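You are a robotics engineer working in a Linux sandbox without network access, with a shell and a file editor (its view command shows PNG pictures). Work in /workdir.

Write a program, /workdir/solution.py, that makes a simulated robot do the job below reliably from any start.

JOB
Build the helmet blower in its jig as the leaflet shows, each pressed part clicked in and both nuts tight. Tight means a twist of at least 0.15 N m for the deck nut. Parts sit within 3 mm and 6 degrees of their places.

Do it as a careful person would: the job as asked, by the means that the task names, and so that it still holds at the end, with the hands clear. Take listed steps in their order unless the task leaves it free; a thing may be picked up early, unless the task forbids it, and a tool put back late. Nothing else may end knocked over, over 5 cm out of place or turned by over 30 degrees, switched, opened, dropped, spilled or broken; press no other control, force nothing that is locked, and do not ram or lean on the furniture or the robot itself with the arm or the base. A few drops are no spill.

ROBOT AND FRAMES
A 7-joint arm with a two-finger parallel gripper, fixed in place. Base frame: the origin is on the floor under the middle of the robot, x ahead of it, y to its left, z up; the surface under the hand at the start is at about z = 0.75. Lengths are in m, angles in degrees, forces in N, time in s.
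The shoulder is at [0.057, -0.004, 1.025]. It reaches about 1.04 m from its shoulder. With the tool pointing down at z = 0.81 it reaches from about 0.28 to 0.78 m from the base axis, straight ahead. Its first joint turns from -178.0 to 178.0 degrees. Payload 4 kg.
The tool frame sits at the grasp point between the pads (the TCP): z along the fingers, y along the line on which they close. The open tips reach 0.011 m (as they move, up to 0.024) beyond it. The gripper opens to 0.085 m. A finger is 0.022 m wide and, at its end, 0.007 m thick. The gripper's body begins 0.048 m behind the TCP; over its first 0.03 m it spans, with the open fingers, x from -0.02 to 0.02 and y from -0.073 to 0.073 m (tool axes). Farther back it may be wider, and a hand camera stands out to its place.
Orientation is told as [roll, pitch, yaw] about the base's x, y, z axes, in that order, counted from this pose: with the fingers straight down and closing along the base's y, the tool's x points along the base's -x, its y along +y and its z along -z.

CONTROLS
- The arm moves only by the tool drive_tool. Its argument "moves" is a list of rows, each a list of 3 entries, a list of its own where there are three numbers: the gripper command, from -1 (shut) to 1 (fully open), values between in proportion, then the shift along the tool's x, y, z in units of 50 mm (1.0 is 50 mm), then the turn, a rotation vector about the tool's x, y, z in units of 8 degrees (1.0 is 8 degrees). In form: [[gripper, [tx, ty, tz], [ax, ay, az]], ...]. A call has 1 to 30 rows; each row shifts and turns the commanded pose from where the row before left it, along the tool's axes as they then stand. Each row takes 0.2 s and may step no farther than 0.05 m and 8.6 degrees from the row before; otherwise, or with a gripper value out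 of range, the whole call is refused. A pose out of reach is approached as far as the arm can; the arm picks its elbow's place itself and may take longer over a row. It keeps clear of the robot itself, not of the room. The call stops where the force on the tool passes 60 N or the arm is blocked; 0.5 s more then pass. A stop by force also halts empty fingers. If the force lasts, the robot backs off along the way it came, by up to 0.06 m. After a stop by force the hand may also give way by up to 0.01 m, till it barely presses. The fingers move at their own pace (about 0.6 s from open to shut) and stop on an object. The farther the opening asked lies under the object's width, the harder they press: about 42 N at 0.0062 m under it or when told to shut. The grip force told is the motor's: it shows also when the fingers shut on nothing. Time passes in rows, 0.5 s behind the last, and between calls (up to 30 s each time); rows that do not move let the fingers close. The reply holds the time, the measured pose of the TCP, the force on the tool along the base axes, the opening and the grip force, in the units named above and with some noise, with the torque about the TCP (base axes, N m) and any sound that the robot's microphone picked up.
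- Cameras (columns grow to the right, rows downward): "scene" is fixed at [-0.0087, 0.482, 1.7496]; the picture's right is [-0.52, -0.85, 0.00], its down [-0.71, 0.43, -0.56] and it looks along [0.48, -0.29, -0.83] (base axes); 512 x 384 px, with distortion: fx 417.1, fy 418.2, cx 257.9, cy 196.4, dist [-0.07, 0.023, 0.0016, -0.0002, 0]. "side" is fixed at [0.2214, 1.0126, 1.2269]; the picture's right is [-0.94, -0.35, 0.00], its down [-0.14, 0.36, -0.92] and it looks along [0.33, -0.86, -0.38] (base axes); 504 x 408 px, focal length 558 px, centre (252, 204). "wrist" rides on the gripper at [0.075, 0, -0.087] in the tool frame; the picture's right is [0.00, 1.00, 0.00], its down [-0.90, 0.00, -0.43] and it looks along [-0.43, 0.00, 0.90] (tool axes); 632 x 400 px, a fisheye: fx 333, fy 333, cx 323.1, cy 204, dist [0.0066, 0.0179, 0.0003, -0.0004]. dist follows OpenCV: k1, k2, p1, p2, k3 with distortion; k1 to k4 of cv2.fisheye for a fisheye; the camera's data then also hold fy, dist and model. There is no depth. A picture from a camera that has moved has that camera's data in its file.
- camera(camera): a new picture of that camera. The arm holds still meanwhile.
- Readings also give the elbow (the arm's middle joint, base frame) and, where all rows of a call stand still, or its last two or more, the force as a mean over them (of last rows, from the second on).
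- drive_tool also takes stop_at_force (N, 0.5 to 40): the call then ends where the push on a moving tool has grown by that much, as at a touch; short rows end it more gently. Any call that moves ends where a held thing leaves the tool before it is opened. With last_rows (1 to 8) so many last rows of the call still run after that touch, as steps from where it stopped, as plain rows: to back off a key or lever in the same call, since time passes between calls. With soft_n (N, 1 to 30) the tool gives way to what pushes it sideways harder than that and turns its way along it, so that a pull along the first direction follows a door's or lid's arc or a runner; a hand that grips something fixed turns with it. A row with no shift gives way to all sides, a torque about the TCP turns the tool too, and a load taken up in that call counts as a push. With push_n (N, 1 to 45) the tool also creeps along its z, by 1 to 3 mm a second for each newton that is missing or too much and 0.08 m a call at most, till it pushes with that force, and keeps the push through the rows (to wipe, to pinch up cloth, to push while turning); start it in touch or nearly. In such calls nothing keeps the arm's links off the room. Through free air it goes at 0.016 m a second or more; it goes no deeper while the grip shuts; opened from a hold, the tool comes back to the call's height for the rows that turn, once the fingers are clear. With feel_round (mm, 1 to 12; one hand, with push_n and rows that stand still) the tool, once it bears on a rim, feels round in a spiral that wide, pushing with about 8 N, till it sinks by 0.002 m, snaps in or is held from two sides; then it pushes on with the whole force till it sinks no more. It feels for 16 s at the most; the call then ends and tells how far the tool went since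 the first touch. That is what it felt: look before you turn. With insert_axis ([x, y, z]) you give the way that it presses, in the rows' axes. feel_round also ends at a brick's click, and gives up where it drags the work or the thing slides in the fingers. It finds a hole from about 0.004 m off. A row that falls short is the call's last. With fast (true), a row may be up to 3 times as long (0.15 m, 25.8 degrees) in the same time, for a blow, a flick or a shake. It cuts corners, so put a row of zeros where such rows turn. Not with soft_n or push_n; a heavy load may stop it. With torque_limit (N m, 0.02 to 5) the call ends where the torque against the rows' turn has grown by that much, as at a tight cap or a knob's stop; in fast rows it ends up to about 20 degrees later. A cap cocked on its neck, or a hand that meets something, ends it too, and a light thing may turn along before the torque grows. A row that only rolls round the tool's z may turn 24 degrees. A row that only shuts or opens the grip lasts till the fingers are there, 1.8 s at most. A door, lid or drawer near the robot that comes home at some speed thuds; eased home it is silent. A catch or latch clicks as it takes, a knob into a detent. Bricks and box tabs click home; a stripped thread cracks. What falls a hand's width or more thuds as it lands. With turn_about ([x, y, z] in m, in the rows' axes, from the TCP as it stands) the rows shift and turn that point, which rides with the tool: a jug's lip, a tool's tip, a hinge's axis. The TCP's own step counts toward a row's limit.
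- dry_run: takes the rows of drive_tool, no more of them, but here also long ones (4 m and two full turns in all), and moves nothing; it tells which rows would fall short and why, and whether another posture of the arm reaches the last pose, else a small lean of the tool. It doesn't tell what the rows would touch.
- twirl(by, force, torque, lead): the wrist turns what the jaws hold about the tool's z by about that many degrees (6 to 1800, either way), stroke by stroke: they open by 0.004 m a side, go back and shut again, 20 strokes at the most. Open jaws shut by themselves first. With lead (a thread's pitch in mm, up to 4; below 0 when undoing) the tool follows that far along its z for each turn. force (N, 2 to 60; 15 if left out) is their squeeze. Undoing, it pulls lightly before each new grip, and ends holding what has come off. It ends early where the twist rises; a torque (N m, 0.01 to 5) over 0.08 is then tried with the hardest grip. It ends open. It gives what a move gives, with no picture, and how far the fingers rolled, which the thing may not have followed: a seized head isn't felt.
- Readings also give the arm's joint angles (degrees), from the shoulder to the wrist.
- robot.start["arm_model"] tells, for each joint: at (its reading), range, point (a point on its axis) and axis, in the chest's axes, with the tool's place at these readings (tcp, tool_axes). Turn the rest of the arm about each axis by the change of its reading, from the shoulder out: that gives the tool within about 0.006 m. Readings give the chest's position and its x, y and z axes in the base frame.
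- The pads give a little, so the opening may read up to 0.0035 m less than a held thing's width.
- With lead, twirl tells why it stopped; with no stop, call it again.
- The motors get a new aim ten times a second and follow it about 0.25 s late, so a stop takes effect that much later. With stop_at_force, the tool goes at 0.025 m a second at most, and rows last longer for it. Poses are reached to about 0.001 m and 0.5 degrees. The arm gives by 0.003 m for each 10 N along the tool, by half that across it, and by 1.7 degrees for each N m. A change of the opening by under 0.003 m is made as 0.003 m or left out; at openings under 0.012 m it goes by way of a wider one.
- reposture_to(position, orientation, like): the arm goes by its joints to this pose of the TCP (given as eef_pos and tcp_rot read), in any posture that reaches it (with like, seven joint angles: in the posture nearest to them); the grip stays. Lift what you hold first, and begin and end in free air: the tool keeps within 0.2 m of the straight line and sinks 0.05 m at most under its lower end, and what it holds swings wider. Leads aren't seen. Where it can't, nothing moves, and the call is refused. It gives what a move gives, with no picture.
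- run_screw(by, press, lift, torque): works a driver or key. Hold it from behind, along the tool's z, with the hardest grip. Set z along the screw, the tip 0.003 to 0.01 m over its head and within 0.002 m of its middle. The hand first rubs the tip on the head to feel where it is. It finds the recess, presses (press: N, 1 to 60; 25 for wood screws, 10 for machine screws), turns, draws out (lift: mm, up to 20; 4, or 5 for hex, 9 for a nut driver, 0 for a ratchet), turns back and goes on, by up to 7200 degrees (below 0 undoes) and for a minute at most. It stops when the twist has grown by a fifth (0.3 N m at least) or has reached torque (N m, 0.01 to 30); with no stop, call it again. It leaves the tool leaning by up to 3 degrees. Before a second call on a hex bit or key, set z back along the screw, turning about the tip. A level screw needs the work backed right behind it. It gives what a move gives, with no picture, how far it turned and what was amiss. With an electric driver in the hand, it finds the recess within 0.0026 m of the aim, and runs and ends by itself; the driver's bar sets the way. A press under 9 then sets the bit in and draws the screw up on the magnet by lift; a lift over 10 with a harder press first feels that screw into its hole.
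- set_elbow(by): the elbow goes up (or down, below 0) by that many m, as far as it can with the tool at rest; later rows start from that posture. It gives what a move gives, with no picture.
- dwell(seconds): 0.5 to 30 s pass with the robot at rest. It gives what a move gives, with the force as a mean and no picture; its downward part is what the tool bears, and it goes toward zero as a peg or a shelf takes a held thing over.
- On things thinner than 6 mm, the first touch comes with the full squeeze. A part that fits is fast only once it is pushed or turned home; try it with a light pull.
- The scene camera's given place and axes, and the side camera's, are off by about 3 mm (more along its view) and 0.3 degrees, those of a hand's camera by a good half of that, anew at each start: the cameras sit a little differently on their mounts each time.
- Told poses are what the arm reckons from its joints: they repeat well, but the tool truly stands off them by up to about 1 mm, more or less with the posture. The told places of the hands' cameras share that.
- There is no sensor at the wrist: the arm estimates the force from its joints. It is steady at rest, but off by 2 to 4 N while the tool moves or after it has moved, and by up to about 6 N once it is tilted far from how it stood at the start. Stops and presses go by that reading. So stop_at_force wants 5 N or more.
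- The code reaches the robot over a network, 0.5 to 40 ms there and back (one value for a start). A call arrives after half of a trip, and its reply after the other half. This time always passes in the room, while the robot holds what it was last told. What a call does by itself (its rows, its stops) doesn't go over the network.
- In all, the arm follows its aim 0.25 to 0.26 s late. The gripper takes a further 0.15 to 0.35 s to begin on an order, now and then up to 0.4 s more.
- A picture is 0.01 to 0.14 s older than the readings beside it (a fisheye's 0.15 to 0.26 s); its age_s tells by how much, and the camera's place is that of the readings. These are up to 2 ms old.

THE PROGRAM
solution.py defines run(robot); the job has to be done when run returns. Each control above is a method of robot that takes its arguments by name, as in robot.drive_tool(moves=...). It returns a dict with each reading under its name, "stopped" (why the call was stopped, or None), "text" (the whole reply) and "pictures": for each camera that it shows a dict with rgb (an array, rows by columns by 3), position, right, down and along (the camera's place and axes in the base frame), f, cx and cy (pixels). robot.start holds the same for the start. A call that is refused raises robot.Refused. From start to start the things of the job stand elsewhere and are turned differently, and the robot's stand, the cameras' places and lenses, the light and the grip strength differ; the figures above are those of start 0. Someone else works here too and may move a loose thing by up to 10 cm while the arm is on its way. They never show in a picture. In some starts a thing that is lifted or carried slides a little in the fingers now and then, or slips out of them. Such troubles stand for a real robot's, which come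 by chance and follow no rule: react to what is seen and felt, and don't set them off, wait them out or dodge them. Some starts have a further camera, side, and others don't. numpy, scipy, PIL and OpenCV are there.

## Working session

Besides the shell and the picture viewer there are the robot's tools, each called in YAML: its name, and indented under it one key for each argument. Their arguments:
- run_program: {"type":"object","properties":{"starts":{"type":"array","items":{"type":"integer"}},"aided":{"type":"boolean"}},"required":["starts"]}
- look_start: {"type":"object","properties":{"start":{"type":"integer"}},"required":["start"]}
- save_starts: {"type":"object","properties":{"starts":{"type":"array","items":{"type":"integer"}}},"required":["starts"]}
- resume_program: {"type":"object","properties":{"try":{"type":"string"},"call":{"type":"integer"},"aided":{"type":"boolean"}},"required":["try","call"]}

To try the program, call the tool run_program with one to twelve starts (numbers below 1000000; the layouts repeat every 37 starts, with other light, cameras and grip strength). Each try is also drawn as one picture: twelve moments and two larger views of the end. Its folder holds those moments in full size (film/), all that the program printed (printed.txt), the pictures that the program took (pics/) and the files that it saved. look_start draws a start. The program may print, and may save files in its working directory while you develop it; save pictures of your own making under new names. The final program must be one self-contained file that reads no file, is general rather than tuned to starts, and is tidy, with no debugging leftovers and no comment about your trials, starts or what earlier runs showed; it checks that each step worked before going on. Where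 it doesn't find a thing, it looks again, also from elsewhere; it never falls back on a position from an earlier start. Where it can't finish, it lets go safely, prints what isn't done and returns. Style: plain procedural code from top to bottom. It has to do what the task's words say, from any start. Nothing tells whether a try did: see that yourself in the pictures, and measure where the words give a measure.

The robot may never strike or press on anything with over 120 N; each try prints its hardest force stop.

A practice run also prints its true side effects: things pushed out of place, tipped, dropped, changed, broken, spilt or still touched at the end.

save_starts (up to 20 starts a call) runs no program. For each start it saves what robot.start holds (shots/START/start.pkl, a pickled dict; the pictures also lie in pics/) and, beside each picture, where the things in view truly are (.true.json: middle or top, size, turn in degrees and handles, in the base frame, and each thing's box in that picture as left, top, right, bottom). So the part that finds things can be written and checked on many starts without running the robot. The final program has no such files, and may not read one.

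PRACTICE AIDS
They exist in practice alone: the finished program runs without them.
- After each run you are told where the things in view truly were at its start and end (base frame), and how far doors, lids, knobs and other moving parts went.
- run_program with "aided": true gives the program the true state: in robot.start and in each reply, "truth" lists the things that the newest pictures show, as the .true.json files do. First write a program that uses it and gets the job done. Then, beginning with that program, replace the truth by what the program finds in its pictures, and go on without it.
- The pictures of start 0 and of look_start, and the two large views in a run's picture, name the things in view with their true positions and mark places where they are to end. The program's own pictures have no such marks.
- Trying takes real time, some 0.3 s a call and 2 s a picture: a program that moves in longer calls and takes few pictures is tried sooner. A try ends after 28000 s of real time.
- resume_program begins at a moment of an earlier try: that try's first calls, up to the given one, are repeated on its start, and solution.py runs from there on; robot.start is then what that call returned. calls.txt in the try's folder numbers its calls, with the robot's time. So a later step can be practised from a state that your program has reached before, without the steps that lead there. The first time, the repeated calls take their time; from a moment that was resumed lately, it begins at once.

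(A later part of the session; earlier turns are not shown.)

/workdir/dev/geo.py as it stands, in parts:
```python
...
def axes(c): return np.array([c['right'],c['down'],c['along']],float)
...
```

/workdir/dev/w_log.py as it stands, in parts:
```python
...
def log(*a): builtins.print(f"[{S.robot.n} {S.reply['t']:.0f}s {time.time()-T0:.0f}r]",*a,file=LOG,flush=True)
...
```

```bash
cd /workdir; grep -v "find" runs/009_start11/log.txt | sed "s/'chest position[^']*', //; s/'chest axes[^']*', //" | cut -c1-330 | head -75
```

```text
[42 80s 146r] inspect motor [np.float64(0.42), np.float64(0.35)] (131.6,-61.8,14.7 yaw96.2 tilt89.7) moved [-0.2 -0.1 0.7 0.9 0.4 -0.0] T(-0.2,-1.4,0.8 z[0.756, 0.786] tilt90 yaw7.0)
[42 80s 152r] plan motor park c3.9 w30 tipz14.4 m5/5 lean21/69 wrist32/27 to(360.0,-170.0,-6.0 yaw150.3 tilt0.0)
[44 91s 166r] hover 0.47 [-0.3 0.1 -0.3 0.1 0.4 0.0]
[48 96s 176r] grip 30.0 of 29.6 31.0 [0.4 -0.0 0.3 0.1 -0.2 0.1]
[50 97s 181r] hold 0.62 [-0.6 0.5 0.5 0.0 -1.4 0.5] T(-1.8,-1.4,0.7 z[0.776, 0.806] tilt90 yaw90.0)
[52 102s 192r] hold 0.44 [0.4 -0.3 0.1 0.0 3.1 0.7] T(-0.3,-0.7,1.0 z[0.762, 0.805] tilt2 yaw149.0)
[54 104s 195r] put [0.5 0.6 -0.2 0.2 0.4 0.2] [2.1, -2.2, 2.4] None
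[61 116s 213r] inspect motor [np.float64(0.5)] (360.7,-170.4,-6.4 yaw150.0 tilt1.2) moved [-0.4 0.2 -1.0 -0.8 0.3 -0.0] T(0.2,0.0,0.3 z[0.75, 0.792] tilt0 yaw150.0)
[61 116s 214r] plan motor HOME c1.2 w30 tipz11.5 m5/5 lean1/0 wrist26/-20
[63 121s 222r] hover 0.65 [-0.3 0.1 -0.2 -0.1 -0.0 0.0]
[67 127s 228r] grip 30.0 of 29.6 35.9 [-0.4 0.5 -0.4 -0.1 -0.0 0.1]
[69 128s 233r] hold 0.6 [-0.9 -0.0 0.4 0.0 0.6 -0.0] T(-1.3,0.0,-0.5 z[0.77, 0.812] tilt0 yaw150.0)
[71 132s 242r] hold 0.63 [0.4 0.2 0.1 0.1 0.0 -0.0] T(-0.0,-0.7,-0.0 z[0.775, 0.818] tilt2 yaw150.0)
[71 132s 242r] host 0.74 [0.0 -0.0 -0.1 -0.0 -0.0 0.0]
[72 134s 244r] lined [-0.8 0.2 -1.0 0.3 -0.0 -0.2] T(-0.2,-1.0,-0.2 z[0.771, 0.815] tilt2 yaw150.0)
[73 144s 278r] pressed [-2.1 0.6 1.5 0.8 2.1 -0.6] [1.3, -1.8, 0.9] ['heard: snap', 'stopped in row 2: it sank and bears again, or is held from two sides; the commanded pose is now the measured one'] T(0.0,-0.9,-0.7 z[0.76, 0.802] tilt0 yaw150.0)
[77 147s 284r] END motor T(1.6,-1.3,0.8 z[0.76, 0.802] tilt0 yaw150.0)
[81 154s 296r] inspect fan [np.float64(0.69)] (214.6,-41.6,0.3 yaw0.1 tilt0.2) moved [0.1 -0.2 0.2 -1.2 0.0 -0.2] T(0.0,0.3,1.1 z[0.756, 0.778] tilt0 yaw-90.0)
[81 154s 300r] plan fan HOME c2.6 w18 tipz13.8 m5/5 lean0/0 wrist-25/-5
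[83 164s 311r] hover 0.63 [0.2 -0.1 0.0 0.0 0.0 0.1]
[87 168s 319r] grip 17.6 of 18.0 26.3 [-0.3 0.0 0.0 -0.2 -0.1 -0.1]
[89 170s 323r] hold 0.79 [-0.4 -0.3 0.1 0.4 -0.1 0.3] T(-0.5,-0.3,1.3 z[0.776, 0.799] tilt1 yaw-90.0)
[91 173s 333r] hold 0.73 [0.4 0.6 0.1 0.1 -0.2 0.0] T(-0.4,-0.2,1.0 z[0.807, 0.829] tilt0 yaw-45.0)
[91 173s 333r] host 0.7 [0.0 -0.6 0.0 -0.0 0.0 0.3]
[92 174s 335r] lined [1.0 -0.1 0.0 -0.0 -0.1 -0.1] T(-0.0,-0.5,0.8 z[0.804, 0.826] tilt0 yaw-45.0)
[93 181s 359r] pressed [-0.2 0.4 -0.1 0.2 0.2 0.3] [1.2, -1.2, 4.5] ['heard: snap', 'stopped in row 2: it sank and bears again, or is held from two sides; the commanded pose is now the measured one'] T(-0.1,-0.6,-0.1 z[0.791, 0.813] tilt0 yaw-47.0)
[97 183s 366r] END fan T(0.6,-0.3,-0.2 z[0.791, 0.813] tilt0 yaw-47.0)
[101 190s 379r] inspect right filter [np.float64(0.46)] (179.8,39.6,-0.4 yaw-0.1 tilt0.3) moved [0.8 -0.5 -0.6 -0.2 -0.3 -0.1] T(-0.6,-1.3,0.6 z[0.756, 0.804] tilt0 yaw-90.0)
[101 190s 379r] plan right filter HOME c0.7 w70 tipz23.0 m5/5 lean0/0 wrist-63/-72
[103 197s 389r] hover 0.51 [-1.0 1.0 -0.3 0.1 0.1 0.2]
[107 202s 401r] grip 70.0 of 70.0 36.5 [-0.2 0.8 0.0 -0.1 0.1 -0.3]
[109 203s 406r] hold 0.59 [-0.1 -0.7 0.9 0.2 -0.7 0.2] T(0.5,0.8,-0.5 z[0.776, 0.824] tilt0 yaw-90.0)
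[111 206s 414r] hold 0.61 [-0.5 -0.0 0.3 0.2 0.2 0.1] T(0.1,0.2,-1.0 z[0.779, 0.827] tilt0 yaw-90.0)
[111 206s 414r] host 0.7 [0.5 -0.4 0.0 -0.0 0.0 -0.1]
[112 208s 416r] lined [0.3 0.3 0.2 0.1 -0.2 -0.0] T(0.5,1.1,-1.1 z[0.776, 0.824] tilt0 yaw-90.0)
[113 212s 435r] pressed [-2.8 -1.0 1.9 0.3 0.1 -0.1] [0.7, -0.8, 1.8] ['stopped in row 2: it sank and bears again, or is held from two sides; the commanded pose is now the measured one'] T(0.9,1.0,-0.8 z[0.76, 0.808] tilt0 yaw-90.0)
[117 215s 442r] END right filter T(0.2,-1.3,1.0 z[0.76, 0.808] tilt0 yaw-90.0)
[121 223s 457r] inspect left filter [np.float64(0.38)] (117.7,22.5,0.0 yaw-2.4 tilt1.4) moved [0.9 0.3 -0.4 0.5 -0.7 -0.3] T(0.4,-1.5,1.1 z[0.756, 0.804] tilt0 yaw88.0)
[121 223s 457r] plan left filter HOME c0.8 w70 tipz23.0 m5/5 lean1/0 wrist-70/-89
[123 229s 467r] hover 0.33 [-0.2 0.8 -0.3 0.1 0.4 -0.4]
[127 233s 476r] grip 70.0 of 70.0 29.9 [-0.1 -0.2 0.1 -0.1 -0.1 0.1]
[129 235s 482r] hold 0.54 [-1.1 -0.5 0.6 0.4 -1.2 0.2] T(0.7,-0.1,-0.2 z[0.777, 0.825] tilt1 yaw88.0)
[131 238s 490r] hold 0.55 [-0.3 -0.0 0.2 -0.1 0.3 -0.1] T(-0.1,0.3,-0.8 z[0.778, 0.827] tilt1 yaw91.0)
[131 238s 490r] host 0.7 [-0.2 -0.4 0.3 0.0 0.0 0.1]
[132 239s 492r] lined [0.2 -0.1 -0.3 -0.1 0.2 0.0] T(0.4,0.6,-0.2 z[0.776, 0.825] tilt1 yaw91.0)
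[133 244s 510r] pressed [-2.0 0.2 1.8 0.6 -0.0 0.1] [0.2, -1.8, 1.1] ['stopped in row 2: it sank and bears again, or is held from two sides; the commanded pose is now the measured one'] T(0.3,-0.1,-0.4 z[0.76, 0.808] tilt0 yaw91.0)
[137 247s 518r] END left filter T(0.9,-1.3,1.1 z[0.76, 0.808] tilt0 yaw91.0)
[141 256s 533r] inspect timer [np.float64(0.67), np.float64(0.49), np.float64(0.58), np.float64(0.35)] (351.7,-75.2,10.6 yaw25.6 tilt90.2) moved [-0.0 0.5 0.6 0.2 0.2 0.2] T(-0.5,-0.7,1.4 z[0.756, 0.776] tilt90 yaw25.0)
[141 256s 535r] plan timer park c4.3 w22 tipz16.9 m5/5 lean21/69 wrist-16/28 to(360.0,-170.0,-6.0 yaw150.3 tilt0.0)
[143 263s 546r] hover 0.74 [0.2 -0.3 -0.4 -0.3 -0.4 -0.1]
[147 268s 554r] grip 22.0 of 22.0 29.3 [0.1 -0.2 -0.5 -0.1 0.1 0.2]
[149 269s 559r] hold 0.74 [-0.3 -0.1 0.3 0.2 0.5 -0.2] T(0.2,-0.2,0.8 z[0.776, 0.796] tilt90 yaw25.0)
[151 274s 570r] hold 0.72 [1.0 0.2 0.5 0.0 0.5 0.2] T(-0.8,-0.3,1.1 z[0.762, 0.831] tilt1 yaw60.0)
[153 276s 574r] put [0.6 0.4 0.0 -0.0 -0.1 0.1] [0.8, 0.4, 3.7] None
[160 287s 593r] inspect timer [np.float64(0.74), np.float64(0.4)] (360.8,-170.2,-5.7 yaw149.5 tilt0.1) moved [-0.5 0.1 -0.3 -0.1 0.1 -0.7] T(-0.3,-0.3,0.6 z[0.75, 0.819] tilt0 yaw60.0)
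[160 287s 593r] plan timer HOME c0.6 w22 tipz20.0 m5/5 lean0/0 wrist26/15
[162 293s 601r] hover 0.82 [0.0 0.1 -0.1 0.2 0.1 0.4]
[166 298s 609r] grip 22.0 of 22.0 35.8 [-0.4 -0.1 0.4 0.2 0.1 -0.3]
[168 300s 614r] hold 0.62 [0.1 -0.1 0.5 0.0 -0.3 0.2] T(-1.0,-0.4,1.0 z[0.771, 0.84] tilt0 yaw60.0)
[170 303s 624r] hold 0.56 [-0.4 0.8 0.4 0.1 0.1 0.1] T(-0.8,-1.2,0.4 z[0.773, 0.843] tilt0 yaw90.0)
[170 303s 624r] host 0.62 [-0.2 -0.1 -0.2 0.0 -0.0 0.1]
[171 305s 628r] lined [-0.1 0.1 0.4 -0.1 -0.2 0.2] T(-0.7,-1.0,-0.1 z[0.77, 0.839] tilt0 yaw90.0)
[172 322s 693r] pressed [-1.1 -0.5 -2.7 -0.2 0.3 -0.0] [1.2, -2.6, 6.5] ['the tool went since the first touch: [-0.0005, 0.0003, -0.0025]', 'chest axes: [[1.0, 0.0, 0.0001], [0.0, 1.0, 0.0], [-0.0001, 0.0, 1.0]]'] T(-0.7,-1.5,-0.0 z[0.763, 0.832] tilt1 yaw90.0)
[176 326s 702r] END timer T(3.4,-4.1,-2.5 z[0.763, 0.834] tilt6 yaw90.0)
[180 333s 714r] inspect cutout [np.float64(0.77)] (284.8,-44.0,0.1 yaw0.0 tilt0.7) moved [-0.1 0.2 0.2 0.3 0.4 0.6] T(0.2,-0.8,0.9 z[0.756, 0.784] tilt0 yaw-90.0)
[180 333s 727r] plan cutout park c1.6 w24 tipz16.0 m5/5 lean23/22 wrist42/7 to(360.0,-170.0,-6.0 yaw-49.7 tilt0.0)
[182 351s 746r] hover 0.73 [0.2 -0.0 0.1 -0.0 0.0 0.2]
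[186 355s 751r] grip 24.0 of 24.0 29.1 [0.3 -0.0 1.3 0.3 0.2 -0.1]
[188 356s 756r] hold 0.43 [-0.2 0.0 -0.0 0.0 -0.6 -0.1] T(0.3,0.0,0.3 z[0.777, 0.805] tilt1 yaw-90.0)
[190 360s 765r] hold 0.32 [-0.6 0.0 0.2 0.0 1.3 -0.0] T(-0.3,-0.9,1.0 z[0.761, 0.79] tilt0 yaw-140.0)
[192 362s 768r] put [-0.0 0.1 0.0 -0.1 -0.1 -0.0] [1.1, -1.6, 3.0] None
[199 371s 780r] inspect cutout [np.float64(0.67)] (359.9,-170.2,-5.4 yaw-49.8 tilt0.5) moved [-0.0 -0.1 0.6 -0.4 0.4 -0.0] T(-0.2,-0.6,1.4 z[0.75, 0.778] tilt0 yaw-140.0)
[199 371s 780r] plan cutout HOME c0.9 w24 tipz17.0 m5/5 lean1/0 wrist7/7
[201 376s 786r] hover 0.72 [0.2 -0.5 -0.2 0.1 -0.0 -0.4]
[205 380s 792r] grip 24.0 of 24.0 29.7 [0.6 -0.3 -0.2 0.1 0.1 -0.1]
```

View /workdir/runs/009_start11/film.png

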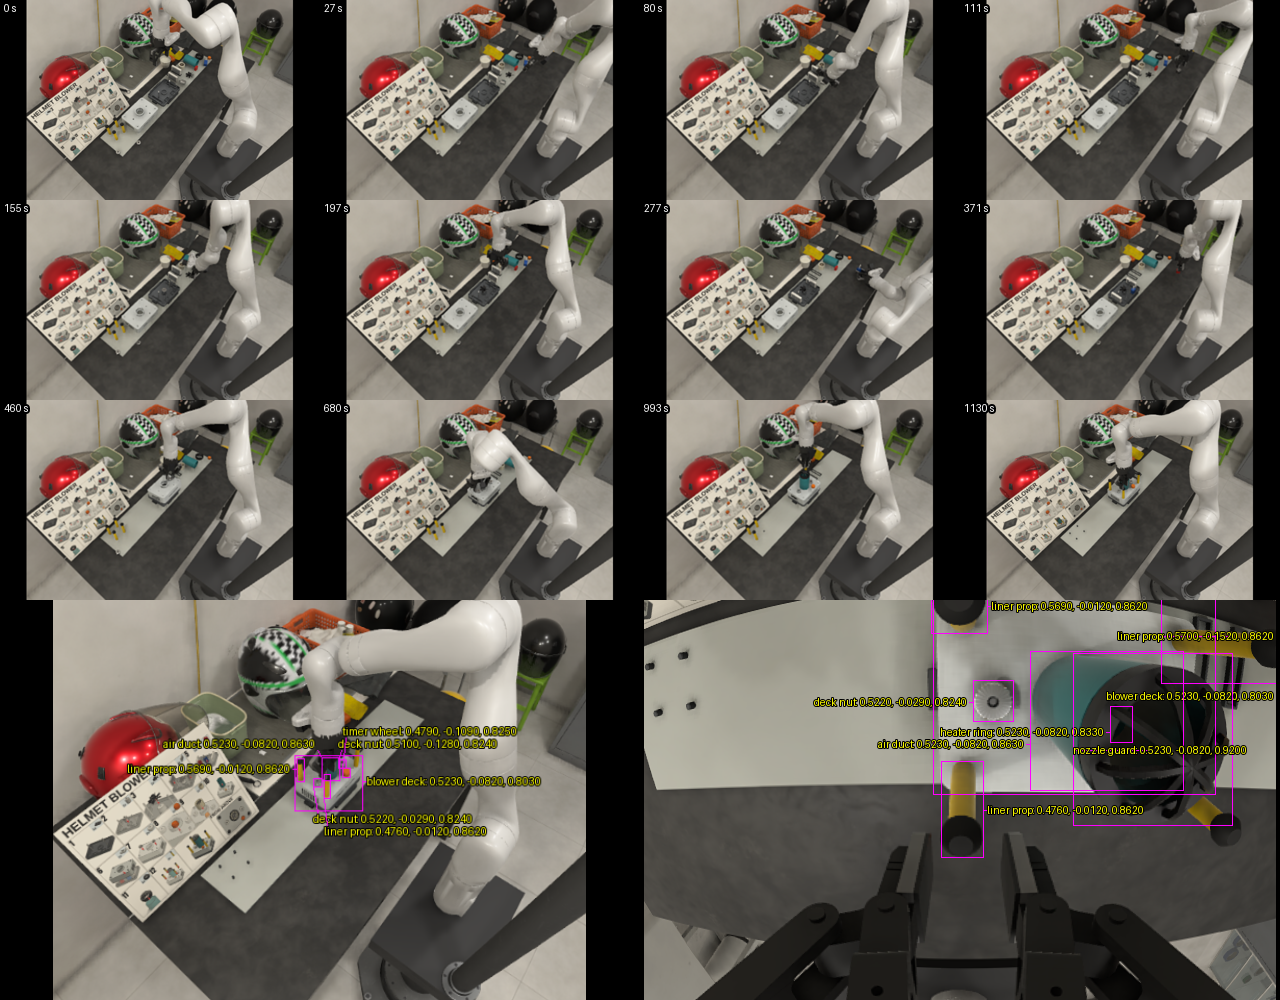

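```bash
cd /workdir && cat > dev/lg.sh <<'E'
#!/bin/bash
# lg.sh run pattern
egrep "$2" /workdir/runs/$1/log.txt | sed "s/'chest position[^']*',\? \?//; s/'chest axes[^']*',\? \?//; s/np.float64//g; s/; the commanded pose is now the measured one//; s/it sank and bears again, or is held from two sides/SANK/; s/the tool went since the first touch/went/" | cut -c1-${3:-260}
E
chmod +x dev/lg.sh; dev/lg.sh 009_start11 "plan|pressed|END|twirl|set |lined|grip" | tail -n +34; dev/lg.sh 009_start16 "pressed|END|twirl|set |lined"
```

```text
[210 387s 807r] lined [0.4 0.6 -0.2 -0.3 0.0 -0.0] T(-0.5,-0.5,0.2 z[0.771, 0.799] tilt0 yaw-90.0)
[211 391s 817r] pressed [-1.1 -0.5 0.5 -0.2 -0.2 -0.1] [-1.0, -0.3, 3.2] ['heard: snap', 'stopped in row 2: SANK'] T(-1.1,-0.4,0.5 z[0.76, 0.788] tilt0 yaw-90.0)
[215 394s 823r] END cutout T(0.7,-1.1,0.9 z[0.76, 0.788] tilt0 yaw-90.0)
[219 400s 835r] plan deck HOME c1.4 w50 tipz46.0 m5/5 lean0/0 wrist-16/10
[225 410s 851r] grip 50.0 of 50.0 31.1 [0.1 0.3 -0.3 0.1 0.1 0.3]
[230 416s 868r] lined [-0.2 -0.0 -0.8 -0.1 -0.3 -0.1] T(0.4,-1.3,1.4 z[0.788, 0.853] tilt2 yaw-90.0)
[231 434s 926r] pressed [0.9 0.8 -8.9 -0.2 0.4 0.1] [0.9, 0.0, 7.3] ['went: [0.0001, -0.0011, -0.0007]', ] T(3.9,-1.2,-0.5 z[0.773, 0.854] tilt11 yaw-90.0)
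[235 437s 933r] END deck T(3.6,-0.3,-9.4 z[0.773, 0.854] tilt11 yaw-90.0)
[239 444s 942r] plan right nut HOME c3.0 w22 tipz4.0 m5/5 lean1/0 wrist-35/-29
[245 454s 954r] grip 22.0 of 22.0 36.3 [0.6 0.3 0.1 -0.1 0.2 0.1]
[250 460s 966r] lined [-0.6 0.4 -0.1 -0.3 -0.0 0.1] T(-0.1,-0.7,0.2 z[0.829, 0.843] tilt6 yaw134.0)
[251 477s 1015r] set [-1.2 0.1 -9.6 0.1 -0.1 1.0] [2.5, 0.7, 6.4] ['went: [0.0003, -0.0001, -0.0014]', ] T(0.3,-0.6,0.7 z[0.827, 0.841] tilt6 yaw133.0)
[252 500s 1057r] twirl [-4.9 1.2 -9.3 -0.2 -0.5 0.7] [1.3, -1.4, 2.6] ['fingers rolled: 180.0', 'strokes: 2', 'stopped: the grip shut on nothing']
[257 502s 1064r] END right nut T(13.3,-6.3,1.1 z[0.818, 0.83] tilt0 yaw-11.0)
[261 511s 1078r] plan left nut HOME c2.7 w22 tipz5.5 m5/5 lean1/0 wrist49/-42
[267 520s 1092r] grip 21.2 of 22.0 35.7 [0.3 -0.1 0.0 0.2 -0.0 0.1]
[272 529s 1112r] lined [0.4 -0.4 -0.0 0.1 -0.1 0.0] T(-1.1,-0.8,0.1 z[0.829, 0.843] tilt5 yaw-119.0)
[273 546s 1180r] set [-1.6 0.8 -3.8 -0.1 -0.3 1.6] [0.7, -1.7, 9.7] ['went: [-0.0021, 0.0006, -0.0046]', ] T(-0.3,-1.4,-1.0 z[0.824, 0.836] tilt0 yaw-114.0)
[274 608s 1356r] twirl [-0.6 1.0 -1.8 -0.3 -1.0 170.4] [-0.5, 0.8, 1.4] ['fingers rolled: 890.0', 'strokes: 6']
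[276 680s 1563r] twirl [-1.3 1.0 -1.7 -0.9 -0.8 171.0] [0.9, -0.7, 1.5] ['fingers rolled: 900.0', 'strokes: 6']
[278 743s 1681r] twirl [-0.5 0.2 -5.2 0.1 -0.1 5.2] [1.6, -1.1, 3.3] ['fingers rolled: 361.0', 'strokes: 5', 'stopped: the grip shut on nothing']
[283 746s 1692r] END left nut T(-0.2,-1.3,1.1 z[0.818, 0.83] tilt0 yaw-119.0)
[287 754s 1707r] plan timer wheel HOME c2.6 w23 tipz3.7 m5/5 lean2/0 wrist22/15
[293 764s 1725r] grip 22.8 of 23.0 36.5 [-0.4 0.1 -0.0 0.0 -0.2 -0.1]
[298 771s 1743r] lined [0.1 0.1 0.3 0.0 0.4 0.1] T(-0.1,-0.8,1.4 z[0.83, 0.844] tilt1 yaw-94.0)
[299 789s 1814r] pressed [0.8 -3.0 0.3 -0.0 0.3 0.7] [-2.5, -2.4, 9.7] ['went: [-0.0002, 0.0034, -0.0001]', ] T(0.7,-1.7,1.4 z[0.818, 0.832] tilt0 yaw-94.0)
[303 792s 1821r] END timer wheel T(-0.6,-4.1,1.9 z[0.818, 0.832] tilt0 yaw-94.0)
[307 798s 1836r] plan heater ring HOME c1.5 w42 tipz19.0 m5/5 lean0/0 wrist-13/-5
[313 810s 1856r] grip 40.0 of 41.5 36.0 [0.5 -0.4 0.2 -0.0 -0.0 -0.3]
[318 816s 1873r] lined [-0.0 -0.1 -0.4 0.1 0.3 0.2] T(0.3,-0.7,1.5 z[0.835, 0.865] tilt0 yaw-60.0)
[319 834s 1940r] pressed [0.5 2.1 -0.3 0.1 -0.4 -1.8] [0.6, 0.2, 11.2] ['went: [-0.001, -0.0021, -0.0002]', ] T(-0.1,-0.9,1.4 z[0.818, 0.848] tilt0 yaw-59.0)
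[323 837s 1948r] END heater ring T(-0.4,1.7,1.1 z[0.818, 0.848] tilt0 yaw-59.0)
[327 846s 1960r] plan duct park c2.3 w57 tipz34.6 m5/5 lean42/48 wrist41/66 to(360.0,-170.0,-6.0 yaw10.2 tilt0.0)
[334 861s 1980r] grip 55.2 of 57.0 36.3 [-0.3 -0.1 -0.1 0.0 0.1 -0.4]
[347 880s 2011r] plan duct HOME c0.6 w57 tipz60.0 m5/5 lean0/0 wrist-9/-5
[353 889s 2021r] grip 56.8 of 57.0 36.2 [0.1 0.1 -0.0 -0.0 -0.0 -0.2]
[358 896s 2034r] lined [-0.0 -0.6 0.7 -0.2 -0.3 -0.1] T(0.8,-1.0,0.4 z[0.834, 0.925] tilt0 yaw76.0)
[359 902s 2053r] pressed [-0.3 -0.9 1.2 0.3 0.8 0.6] [0.4, 0.6, 1.6] ['heard: snap', 'stopped in row 2: SANK'] T(0.4,-0.5,-0.1 z[0.818, 0.908] tilt0 yaw75.0)
[363 905s 2058r] END duct T(-0.4,0.7,1.1 z[0.818, 0.908] tilt0 yaw75.0)
[367 912s 2070r] plan guard HOME c2.2 w57 tipz10.8 m5/5 lean0/0 wrist17/-5
[373 922s 2086r] grip 56.8 of 56.6 29.3 [0.1 -0.4 -0.0 -0.1 -0.0 0.1]
[378 929s 2101r] lined [-0.7 -0.0 -0.3 -0.1 0.1 -0.2] T(0.8,-0.9,1.9 z[0.91, 0.947] tilt1 yaw-165.0)
[379 947s 2161r] pressed [0.8 0.5 -1.1 0.3 0.0 -1.5] [-0.1, 3.4, 8.6] ['went: [0.0004, -0.0006, 0.0]', ] T(0.1,-1.7,0.7 z[0.901, 0.938] tilt0 yaw-164.0)
[383 950s 2169r] END guard T(-0.4,0.7,-0.4 z[0.902, 0.938] tilt0 yaw-164.0)
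[387 958s 2181r] plan prop 1 HOME c2.8 w18 tipz73.9 m5/5 lean0/0 wrist31/1
[393 968s 2196r] grip 17.6 of 17.6 32.1 [0.2 0.4 -0.0 -0.1 0.1 0.0]
[398 976s 2214r] lined [-0.2 -0.2 0.1 -0.2 -0.1 0.1] T(-0.1,-0.8,0.4 z[0.829, 0.915] tilt1 yaw-165.0)
[399 993s 2291r] pressed [-1.5 1.8 0.8 0.6 0.6 0.7] [3.8, 0.3, 7.8] ['went: [-0.0027, -0.0011, -0.0014]', ] T(-0.0,-1.7,-1.3 z[0.819, 0.904] tilt1 yaw-163.0)
[403 996s 2300r] END prop 1 T(-0.8,0.5,-0.5 z[0.819, 0.904] tilt0 yaw-163.0)
[407 1005s 2313r] plan prop 2 HOME c2.8 w18 tipz67.4 m5/5 lean0/0 wrist-18/1
[413 1013s 2325r] grip 17.6 of 17.6 26.4 [-0.4 0.2 -0.3 -0.1 -0.1 -0.0]
[418 1020s 2343r] lined [-0.2 -0.2 0.8 0.3 -0.1 0.1] T(1.0,-1.5,0.9 z[0.829, 0.914] tilt1 yaw-105.0)
[419 1038s 2418r] pressed [-2.2 1.7 1.6 0.4 0.7 0.8] [2.9, -0.2, 9.4] ['went: [-0.0025, -0.0018, -0.0019]', ] T(-0.3,-1.3,-1.8 z[0.819, 0.904] tilt2 yaw-103.0)
[423 1041s 2425r] END prop 2 T(-0.1,0.5,-0.4 z[0.819, 0.904] tilt0 yaw-103.0)
[427 1048s 2441r] plan prop 3 HOME c2.8 w18 tipz67.4 m5/5 lean0/0 wrist-31/5
[433 1056s 2454r] grip 18.0 of 17.6 28.4 [-0.1 0.7 -0.5 0.2 0.2 0.1]
[438 1065s 2472r] lined [0.6 0.4 0.2 0.1 -0.1 -0.2] T(-93.7,-1.1,10.4 z[0.819, 0.904] tilt0 yaw-163.0)
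[439 1082s 2536r] pressed [-1.2 0.5 1.2 -0.4 0.3 0.4] [-0.3, -2.9, 8.7] ['went: [-0.0021, 0.0004, -0.0022]', ] T(-95.3,-1.3,-1.6 z[0.819, 0.904] tilt0 yaw-163.0)
[443 1086s 2543r] END prop 3 T(-94.7,0.9,-0.5 z[0.819, 0.904] tilt0 yaw-163.0)
[447 1093s 2555r] plan prop 4 HOME c2.8 w18 tipz73.9 m5/5 lean0/0 wrist19/1
[453 1103s 2570r] grip 18.0 of 17.6 28.5 [0.1 0.3 -0.9 0.3 0.1 -0.0]
[458 1109s 2583r] lined [-0.0 -0.1 -0.1 -0.2 0.2 0.1] T(0.3,-2.0,1.0 z[0.83, 0.915] tilt1 yaw-135.0)
[459 1127s 2641r] pressed [1.8 1.5 1.8 0.4 0.2 -0.8] [1.1, 1.4, 9.5] ['went: [0.0012, -0.0018, -0.0022]', ] T(1.1,-2.0,-1.9 z[0.819, 0.904] tilt2 yaw-133.0)
[463 1130s 2648r] END prop 4 T(-0.1,0.9,-0.4 z[0.819, 0.904] tilt0 yaw-135.0)
[53 97s 182r] lined [0.7 -0.1 0.4 0.2 -0.1 0.2] T(-1.1,-0.8,-0.5 z[0.77, 0.814] tilt2 yaw-90.0)
[54 106s 220r] pressed [-2.4 -0.0 1.4 -0.5 2.5 -1.1] [3.6, 0.6, 1.5] ['heard: snap', 'stopped in row 2: SANK'] T(-2.1,-0.3,-0.5 z[0.76, 0.802] tilt0 yaw-89.0)
[58 109s 227r] END motor T(-0.9,1.0,0.8 z[0.76, 0.802] tilt0 yaw-89.0)
[73 136s 281r] lined [0.6 0.4 0.1 0.0 -0.0 0.2] T(-1.6,-0.1,0.9 z[0.803, 0.827] tilt1 yaw-30.0)
[74 142s 299r] pressed [-0.6 0.3 0.6 0.2 0.7 0.1] [0.4, 0.4, 2.2] ['heard: snap', 'stopped in row 2: SANK'] T(-1.5,-0.1,-0.6 z[0.791, 0.813] tilt0 yaw-30.0)
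[78 144s 305r] END fan T(-0.9,1.0,-0.2 z[0.791, 0.813] tilt0 yaw-30.0)
[94 173s 363r] lined [0.5 -0.1 0.1 0.2 0.1 -0.0] T(-0.0,-1.2,-1.1 z[0.775, 0.824] tilt1 yaw90.0)
[95 179s 380r] pressed [-1.7 -0.0 2.2 -0.1 0.1 -0.1] [0.0, 0.2, 2.9] ['stopped in row 2: SANK'] T(0.2,-1.5,-1.2 z[0.76, 0.808] tilt1 yaw90.0)
[99 181s 387r] END right filter T(-1.1,1.0,1.0 z[0.76, 0.808] tilt0 yaw90.0)
[115 207s 445r] lined [-0.0 0.6 -0.4 -0.1 -0.2 0.2] T(0.6,1.3,1.6 z[0.774, 0.823] tilt2 yaw90.0)
[116 212s 461r] pressed [2.1 1.3 0.5 0.2 0.0 -0.3] [-0.5, 0.1, 0.9] ['stopped in row 2: SANK'] T(0.2,1.5,0.8 z[0.76, 0.808] tilt1 yaw90.0)
[120 215s 468r] END left filter T(-0.8,0.0,1.1 z[0.76, 0.808] tilt0 yaw90.0)
[135 243s 522r] lined [-0.4 -0.6 -0.1 -0.1 -0.1 -0.3] T(-0.9,-0.2,0.6 z[0.77, 0.839] tilt1 yaw-90.0)
[136 260s 588r] pressed [-0.8 0.1 -3.2 0.1 1.1 -0.5] [6.0, 1.9, 8.0] ['went: [-0.0005, -0.0001, -0.0025]', ] T(-1.2,-0.9,0.7 z[0.763, 0.833] tilt2 yaw-90.0)
[140 264s 598r] END timer T(2.0,0.1,-3.5 z[0.763, 0.834] tilt5 yaw-90.0)
[155 286s 642r] lined [-0.2 -0.2 0.6 -0.2 0.2 -0.0] T(-2.1,-0.2,0.3 z[0.77, 0.799] tilt1 yaw-90.0)
[156 290s 655r] pressed [-1.2 -0.3 0.9 0.0 0.5 -0.0] [0.6, -1.0, 0.6] ['heard: snap', 'stopped in row 2: SANK'] T(-1.9,-0.1,0.0 z[0.76, 0.788] tilt0 yaw-90.0)
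[160 292s 662r] END cutout T(-0.9,0.1,1.0 z[0.76, 0.788] tilt0 yaw-90.0)
[175 318s 716r] lined [0.3 0.6 -2.8 -0.5 -0.1 0.0] T(-1.3,0.0,1.3 z[0.792, 0.852] tilt0 yaw-90.0)
[176 321s 729r] pressed [1.4 -1.7 -8.4 -2.5 0.1 -0.3] [-1.1, -0.9, -0.9] ['stopped in row 2: SANK'] T(2.2,-1.4,-0.0 z[0.773, 0.853] tilt10 yaw-90.0)
[180 324s 737r] END deck T(1.1,-1.0,-8.4 z[0.773, 0.853] tilt10 yaw-90.0)
[214 380s 836r] lined [0.0 0.2 -0.0 -0.0 0.2 -0.1] T(-0.9,-0.9,0.2 z[0.83, 0.842] tilt1 yaw-112.0)
[215 397s 897r] set [0.4 1.1 -9.0 0.2 0.2 0.5] [1.4, 0.8, 3.7] ['went: [0.0004, -0.0001, -0.0004]', ] T(-1.2,-1.1,0.2 z[0.828, 0.841] tilt1 yaw-112.0)
[216 446s 984r] twirl [-10.0 5.6 -15.1 0.4 -0.1 70.4] [1.0, 0.0, 2.5] ['fingers rolled: 610.0', 'strokes: 4', 'stopped: the grip shut on nothing']
[221 449s 992r] END right nut T(-0.0,19.0,-8.0 z[0.825, 0.841] tilt10 yaw0.0)
[255 508s 1094r] lined [-0.3 0.0 -0.5 -0.1 -0.2 0.2] T(-0.7,-0.7,-0.3 z[0.83, 0.844] tilt5 yaw-143.0)
[256 526s 1162r] set [-0.9 0.1 -3.7 0.6 -0.4 -0.7] [1.9, 2.9, -1.9] ['went: [-0.0001, -0.0007, -0.0016]', ] T(-1.1,-0.8,-1.0 z[0.824, 0.836] tilt0 yaw-157.0)
[257 557s 1250r] twirl [0.3 -0.9 -10.6 -0.4 -0.4 77.5] [1.3, 0.3, 0.0] ['fingers rolled: 243.0', 'strokes: 3', 'stopped: the grip shut on nothing']
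[262 560s 1260r] END left nut T(-0.8,1.0,-3.9 z[0.823, 0.835] tilt0 yaw-46.0)
[277 585s 1310r] lined [1.0 -0.1 -4.2 -0.1 0.1 0.1] T(-0.7,-0.7,2.1 z[0.834, 0.848] tilt1 yaw-108.0)
[278 602s 1379r] pressed [2.6 -0.2 -14.7 -0.1 -0.2 0.9] [-0.6, 1.2, 9.2] ['went: [0.0014, 0.0, -0.0016]', ] T(-0.4,-0.7,1.6 z[0.832, 0.849] tilt5 yaw-111.0)
[282 606s 1388r] END timer wheel T(-1.0,-0.9,-13.1 z[0.831, 0.849] tilt7 yaw-111.0)
[297 634s 1447r] lined [4.0 -1.0 -4.5 -0.1 0.5 -0.3] T(2.5,-0.8,0.9 z[0.834, 0.876] tilt12 yaw-19.0)
[298 643s 1488r] pressed [5.1 -0.3 -5.6 -1.0 0.2 0.0] [-0.3, 0.9, 3.8] ['stopped in row 2: SANK'] T(1.6,0.4,-2.0 z[0.823, 0.86] tilt8 yaw-22.0)
[302 646s 1496r] END heater ring T(-2.9,-0.0,-6.9 z[0.823, 0.859] tilt7 yaw-24.0)
[317 670s 1546r] lined [0.8 0.2 -0.4 0.1 0.3 0.2] T(-1.2,-0.7,1.4 z[0.835, 0.926] tilt0 yaw-60.0)
[318 688s 1601r] pressed [4.7 -1.1 -9.2 -0.2 0.5 0.6] [3.1, 1.2, 7.4] ['went: [0.0033, 0.0021, -0.0027]', ] T(1.4,0.5,0.2 z[0.825, 0.92] tilt5 yaw-61.0)
[322 692s 1608r] END duct T(-3.9,-4.1,-8.9 z[0.824, 0.921] tilt7 yaw-60.0)
```

```bash
cd /workdir && egrep "push_n|twirl" runs/009_start11/calls_full.txt | sed 's/.*| //' | cut -c1-420 | head -20; egrep "out of reach" runs/009_start16/calls_full.txt | cut -c1-500
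```

```text
mean force: [0.84, -1.61, 8.61] ; the tool went since the first touch: [-0.0019, 0.0002, -0.0014] ; heard: snap ; stopped in row 2: it sank and bears again, or is held from two sides; the commanded pose is now the measured one
mean force: [0.28, -1.28, 9.68] ; the tool went since the first touch: [-0.0015, 0.0001, -0.012] ; heard: snap ; stopped in row 2: it sank and bears again, or is held from two sides; the commanded pose is now the measured one
mean force: [-0.49, -0.91, 9.94] ; the tool went since the first touch: [0.0004, 0.003, -0.0119] ; stopped in row 2: it sank and bears again, or is held from two sides; the commanded pose is now the measured one
mean force: [-0.09, -1.5, 10.04] ; the tool went since the first touch: [-0.0009, 0.0021, -0.012] ; stopped in row 2: it sank and bears again, or is held from two sides; the commanded pose is now the measured one
mean force: [0.73, -1.46, 8.65] ; the tool went since the first touch: [-0.0005, 0.0003, -0.0025]
mean force: [-0.75, -0.81, 10.49] ; the tool went since the first touch: [-0.0012, 0.0008, -0.0075] ; heard: snap ; stopped in row 2: it sank and bears again, or is held from two sides; the commanded pose is now the measured one
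mean force: [1.28, 0.15, 7.32] ; the tool went since the first touch: [0.0001, -0.0011, -0.0007]
mean force: [1.26, -0.58, 7.23] ; the tool went since the first touch: [0.0003, -0.0001, -0.0014]
mean force: [1.25, -1.42, 2.6] ; fingers rolled: 180.0 ; strokes: 2 ; stopped: the grip shut on nothing
mean force: [1.65, -0.24, 7.32] ; the tool went since the first touch: [-0.0021, 0.0006, -0.0046]
mean force: [-0.54, 0.5, 1.43] ; fingers rolled: 890.0 ; strokes: 6
mean force: [0.9, -1.08, 1.39] ; fingers rolled: 900.0 ; strokes: 6
mean force: [1.49, -1.0, 3.08] ; fingers rolled: 361.0 ; strokes: 5 ; stopped: the grip shut on nothing
mean force: [-0.2, -0.97, 9.19] ; the tool went since the first touch: [-0.0002, 0.0034, -0.0001]
mean force: [0.64, 0.31, 9.61] ; the tool went since the first touch: [-0.001, -0.0021, -0.0002]
mean force: [-0.15, -0.47, 9.75] ; the tool went since the first touch: [-0.0008, 0.0014, -0.016] ; heard: snap ; stopped in row 2: it sank and bears again, or is held from two sides; the commanded pose is now the measured one
mean force: [-0.04, 0.24, 8.9] ; the tool went since the first touch: [0.0004, -0.0006, 0.0]
mean force: [0.71, 0.0, 8.74] ; the tool went since the first touch: [-0.0027, -0.0011, -0.0014]
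mean force: [0.3, -0.47, 8.76] ; the tool went since the first touch: [-0.0025, -0.0018, -0.0019]
mean force: [0.31, -0.71, 8.78] ; the tool went since the first touch: [-0.0021, 0.0004, -0.0022]
```

```bash
cd /workdir && ls && wc -l src/* dev/*
```

```text
dev
pics
runs
shots
solution.py
src
start0
tmp
  195 src/10_geometry.py
  131 src/20_models.py
  122 src/30_arm.py
  196 src/40_vision.py
   53 src/45_search.py
  214 src/47_detect.py
   76 src/50_travel.py
   50 src/60_survey.py
  155 src/65_plan.py
  154 src/70_handle.py
   53 src/90_job.py
    6 dev/build.py
   15 dev/core.py
   26 dev/data.py
   39 dev/geo.py
   39 dev/hand0.py
   33 dev/jig0.py
    3 dev/lg.sh
   33 dev/lib0.py
   14 dev/m1.py
   23 dev/m2.py
   25 dev/m3.py
   73 dev/measure.py
   14 dev/mont.py
   19 dev/t1.py
    7 dev/t2.py
   16 dev/t3.py
   32 dev/t4.py
    8 dev/t5.py
   15 dev/t6.py
   18 dev/w_fmt.py
   24 dev/w_log.py
   11 dev/x_survey.py
 1892 total
```

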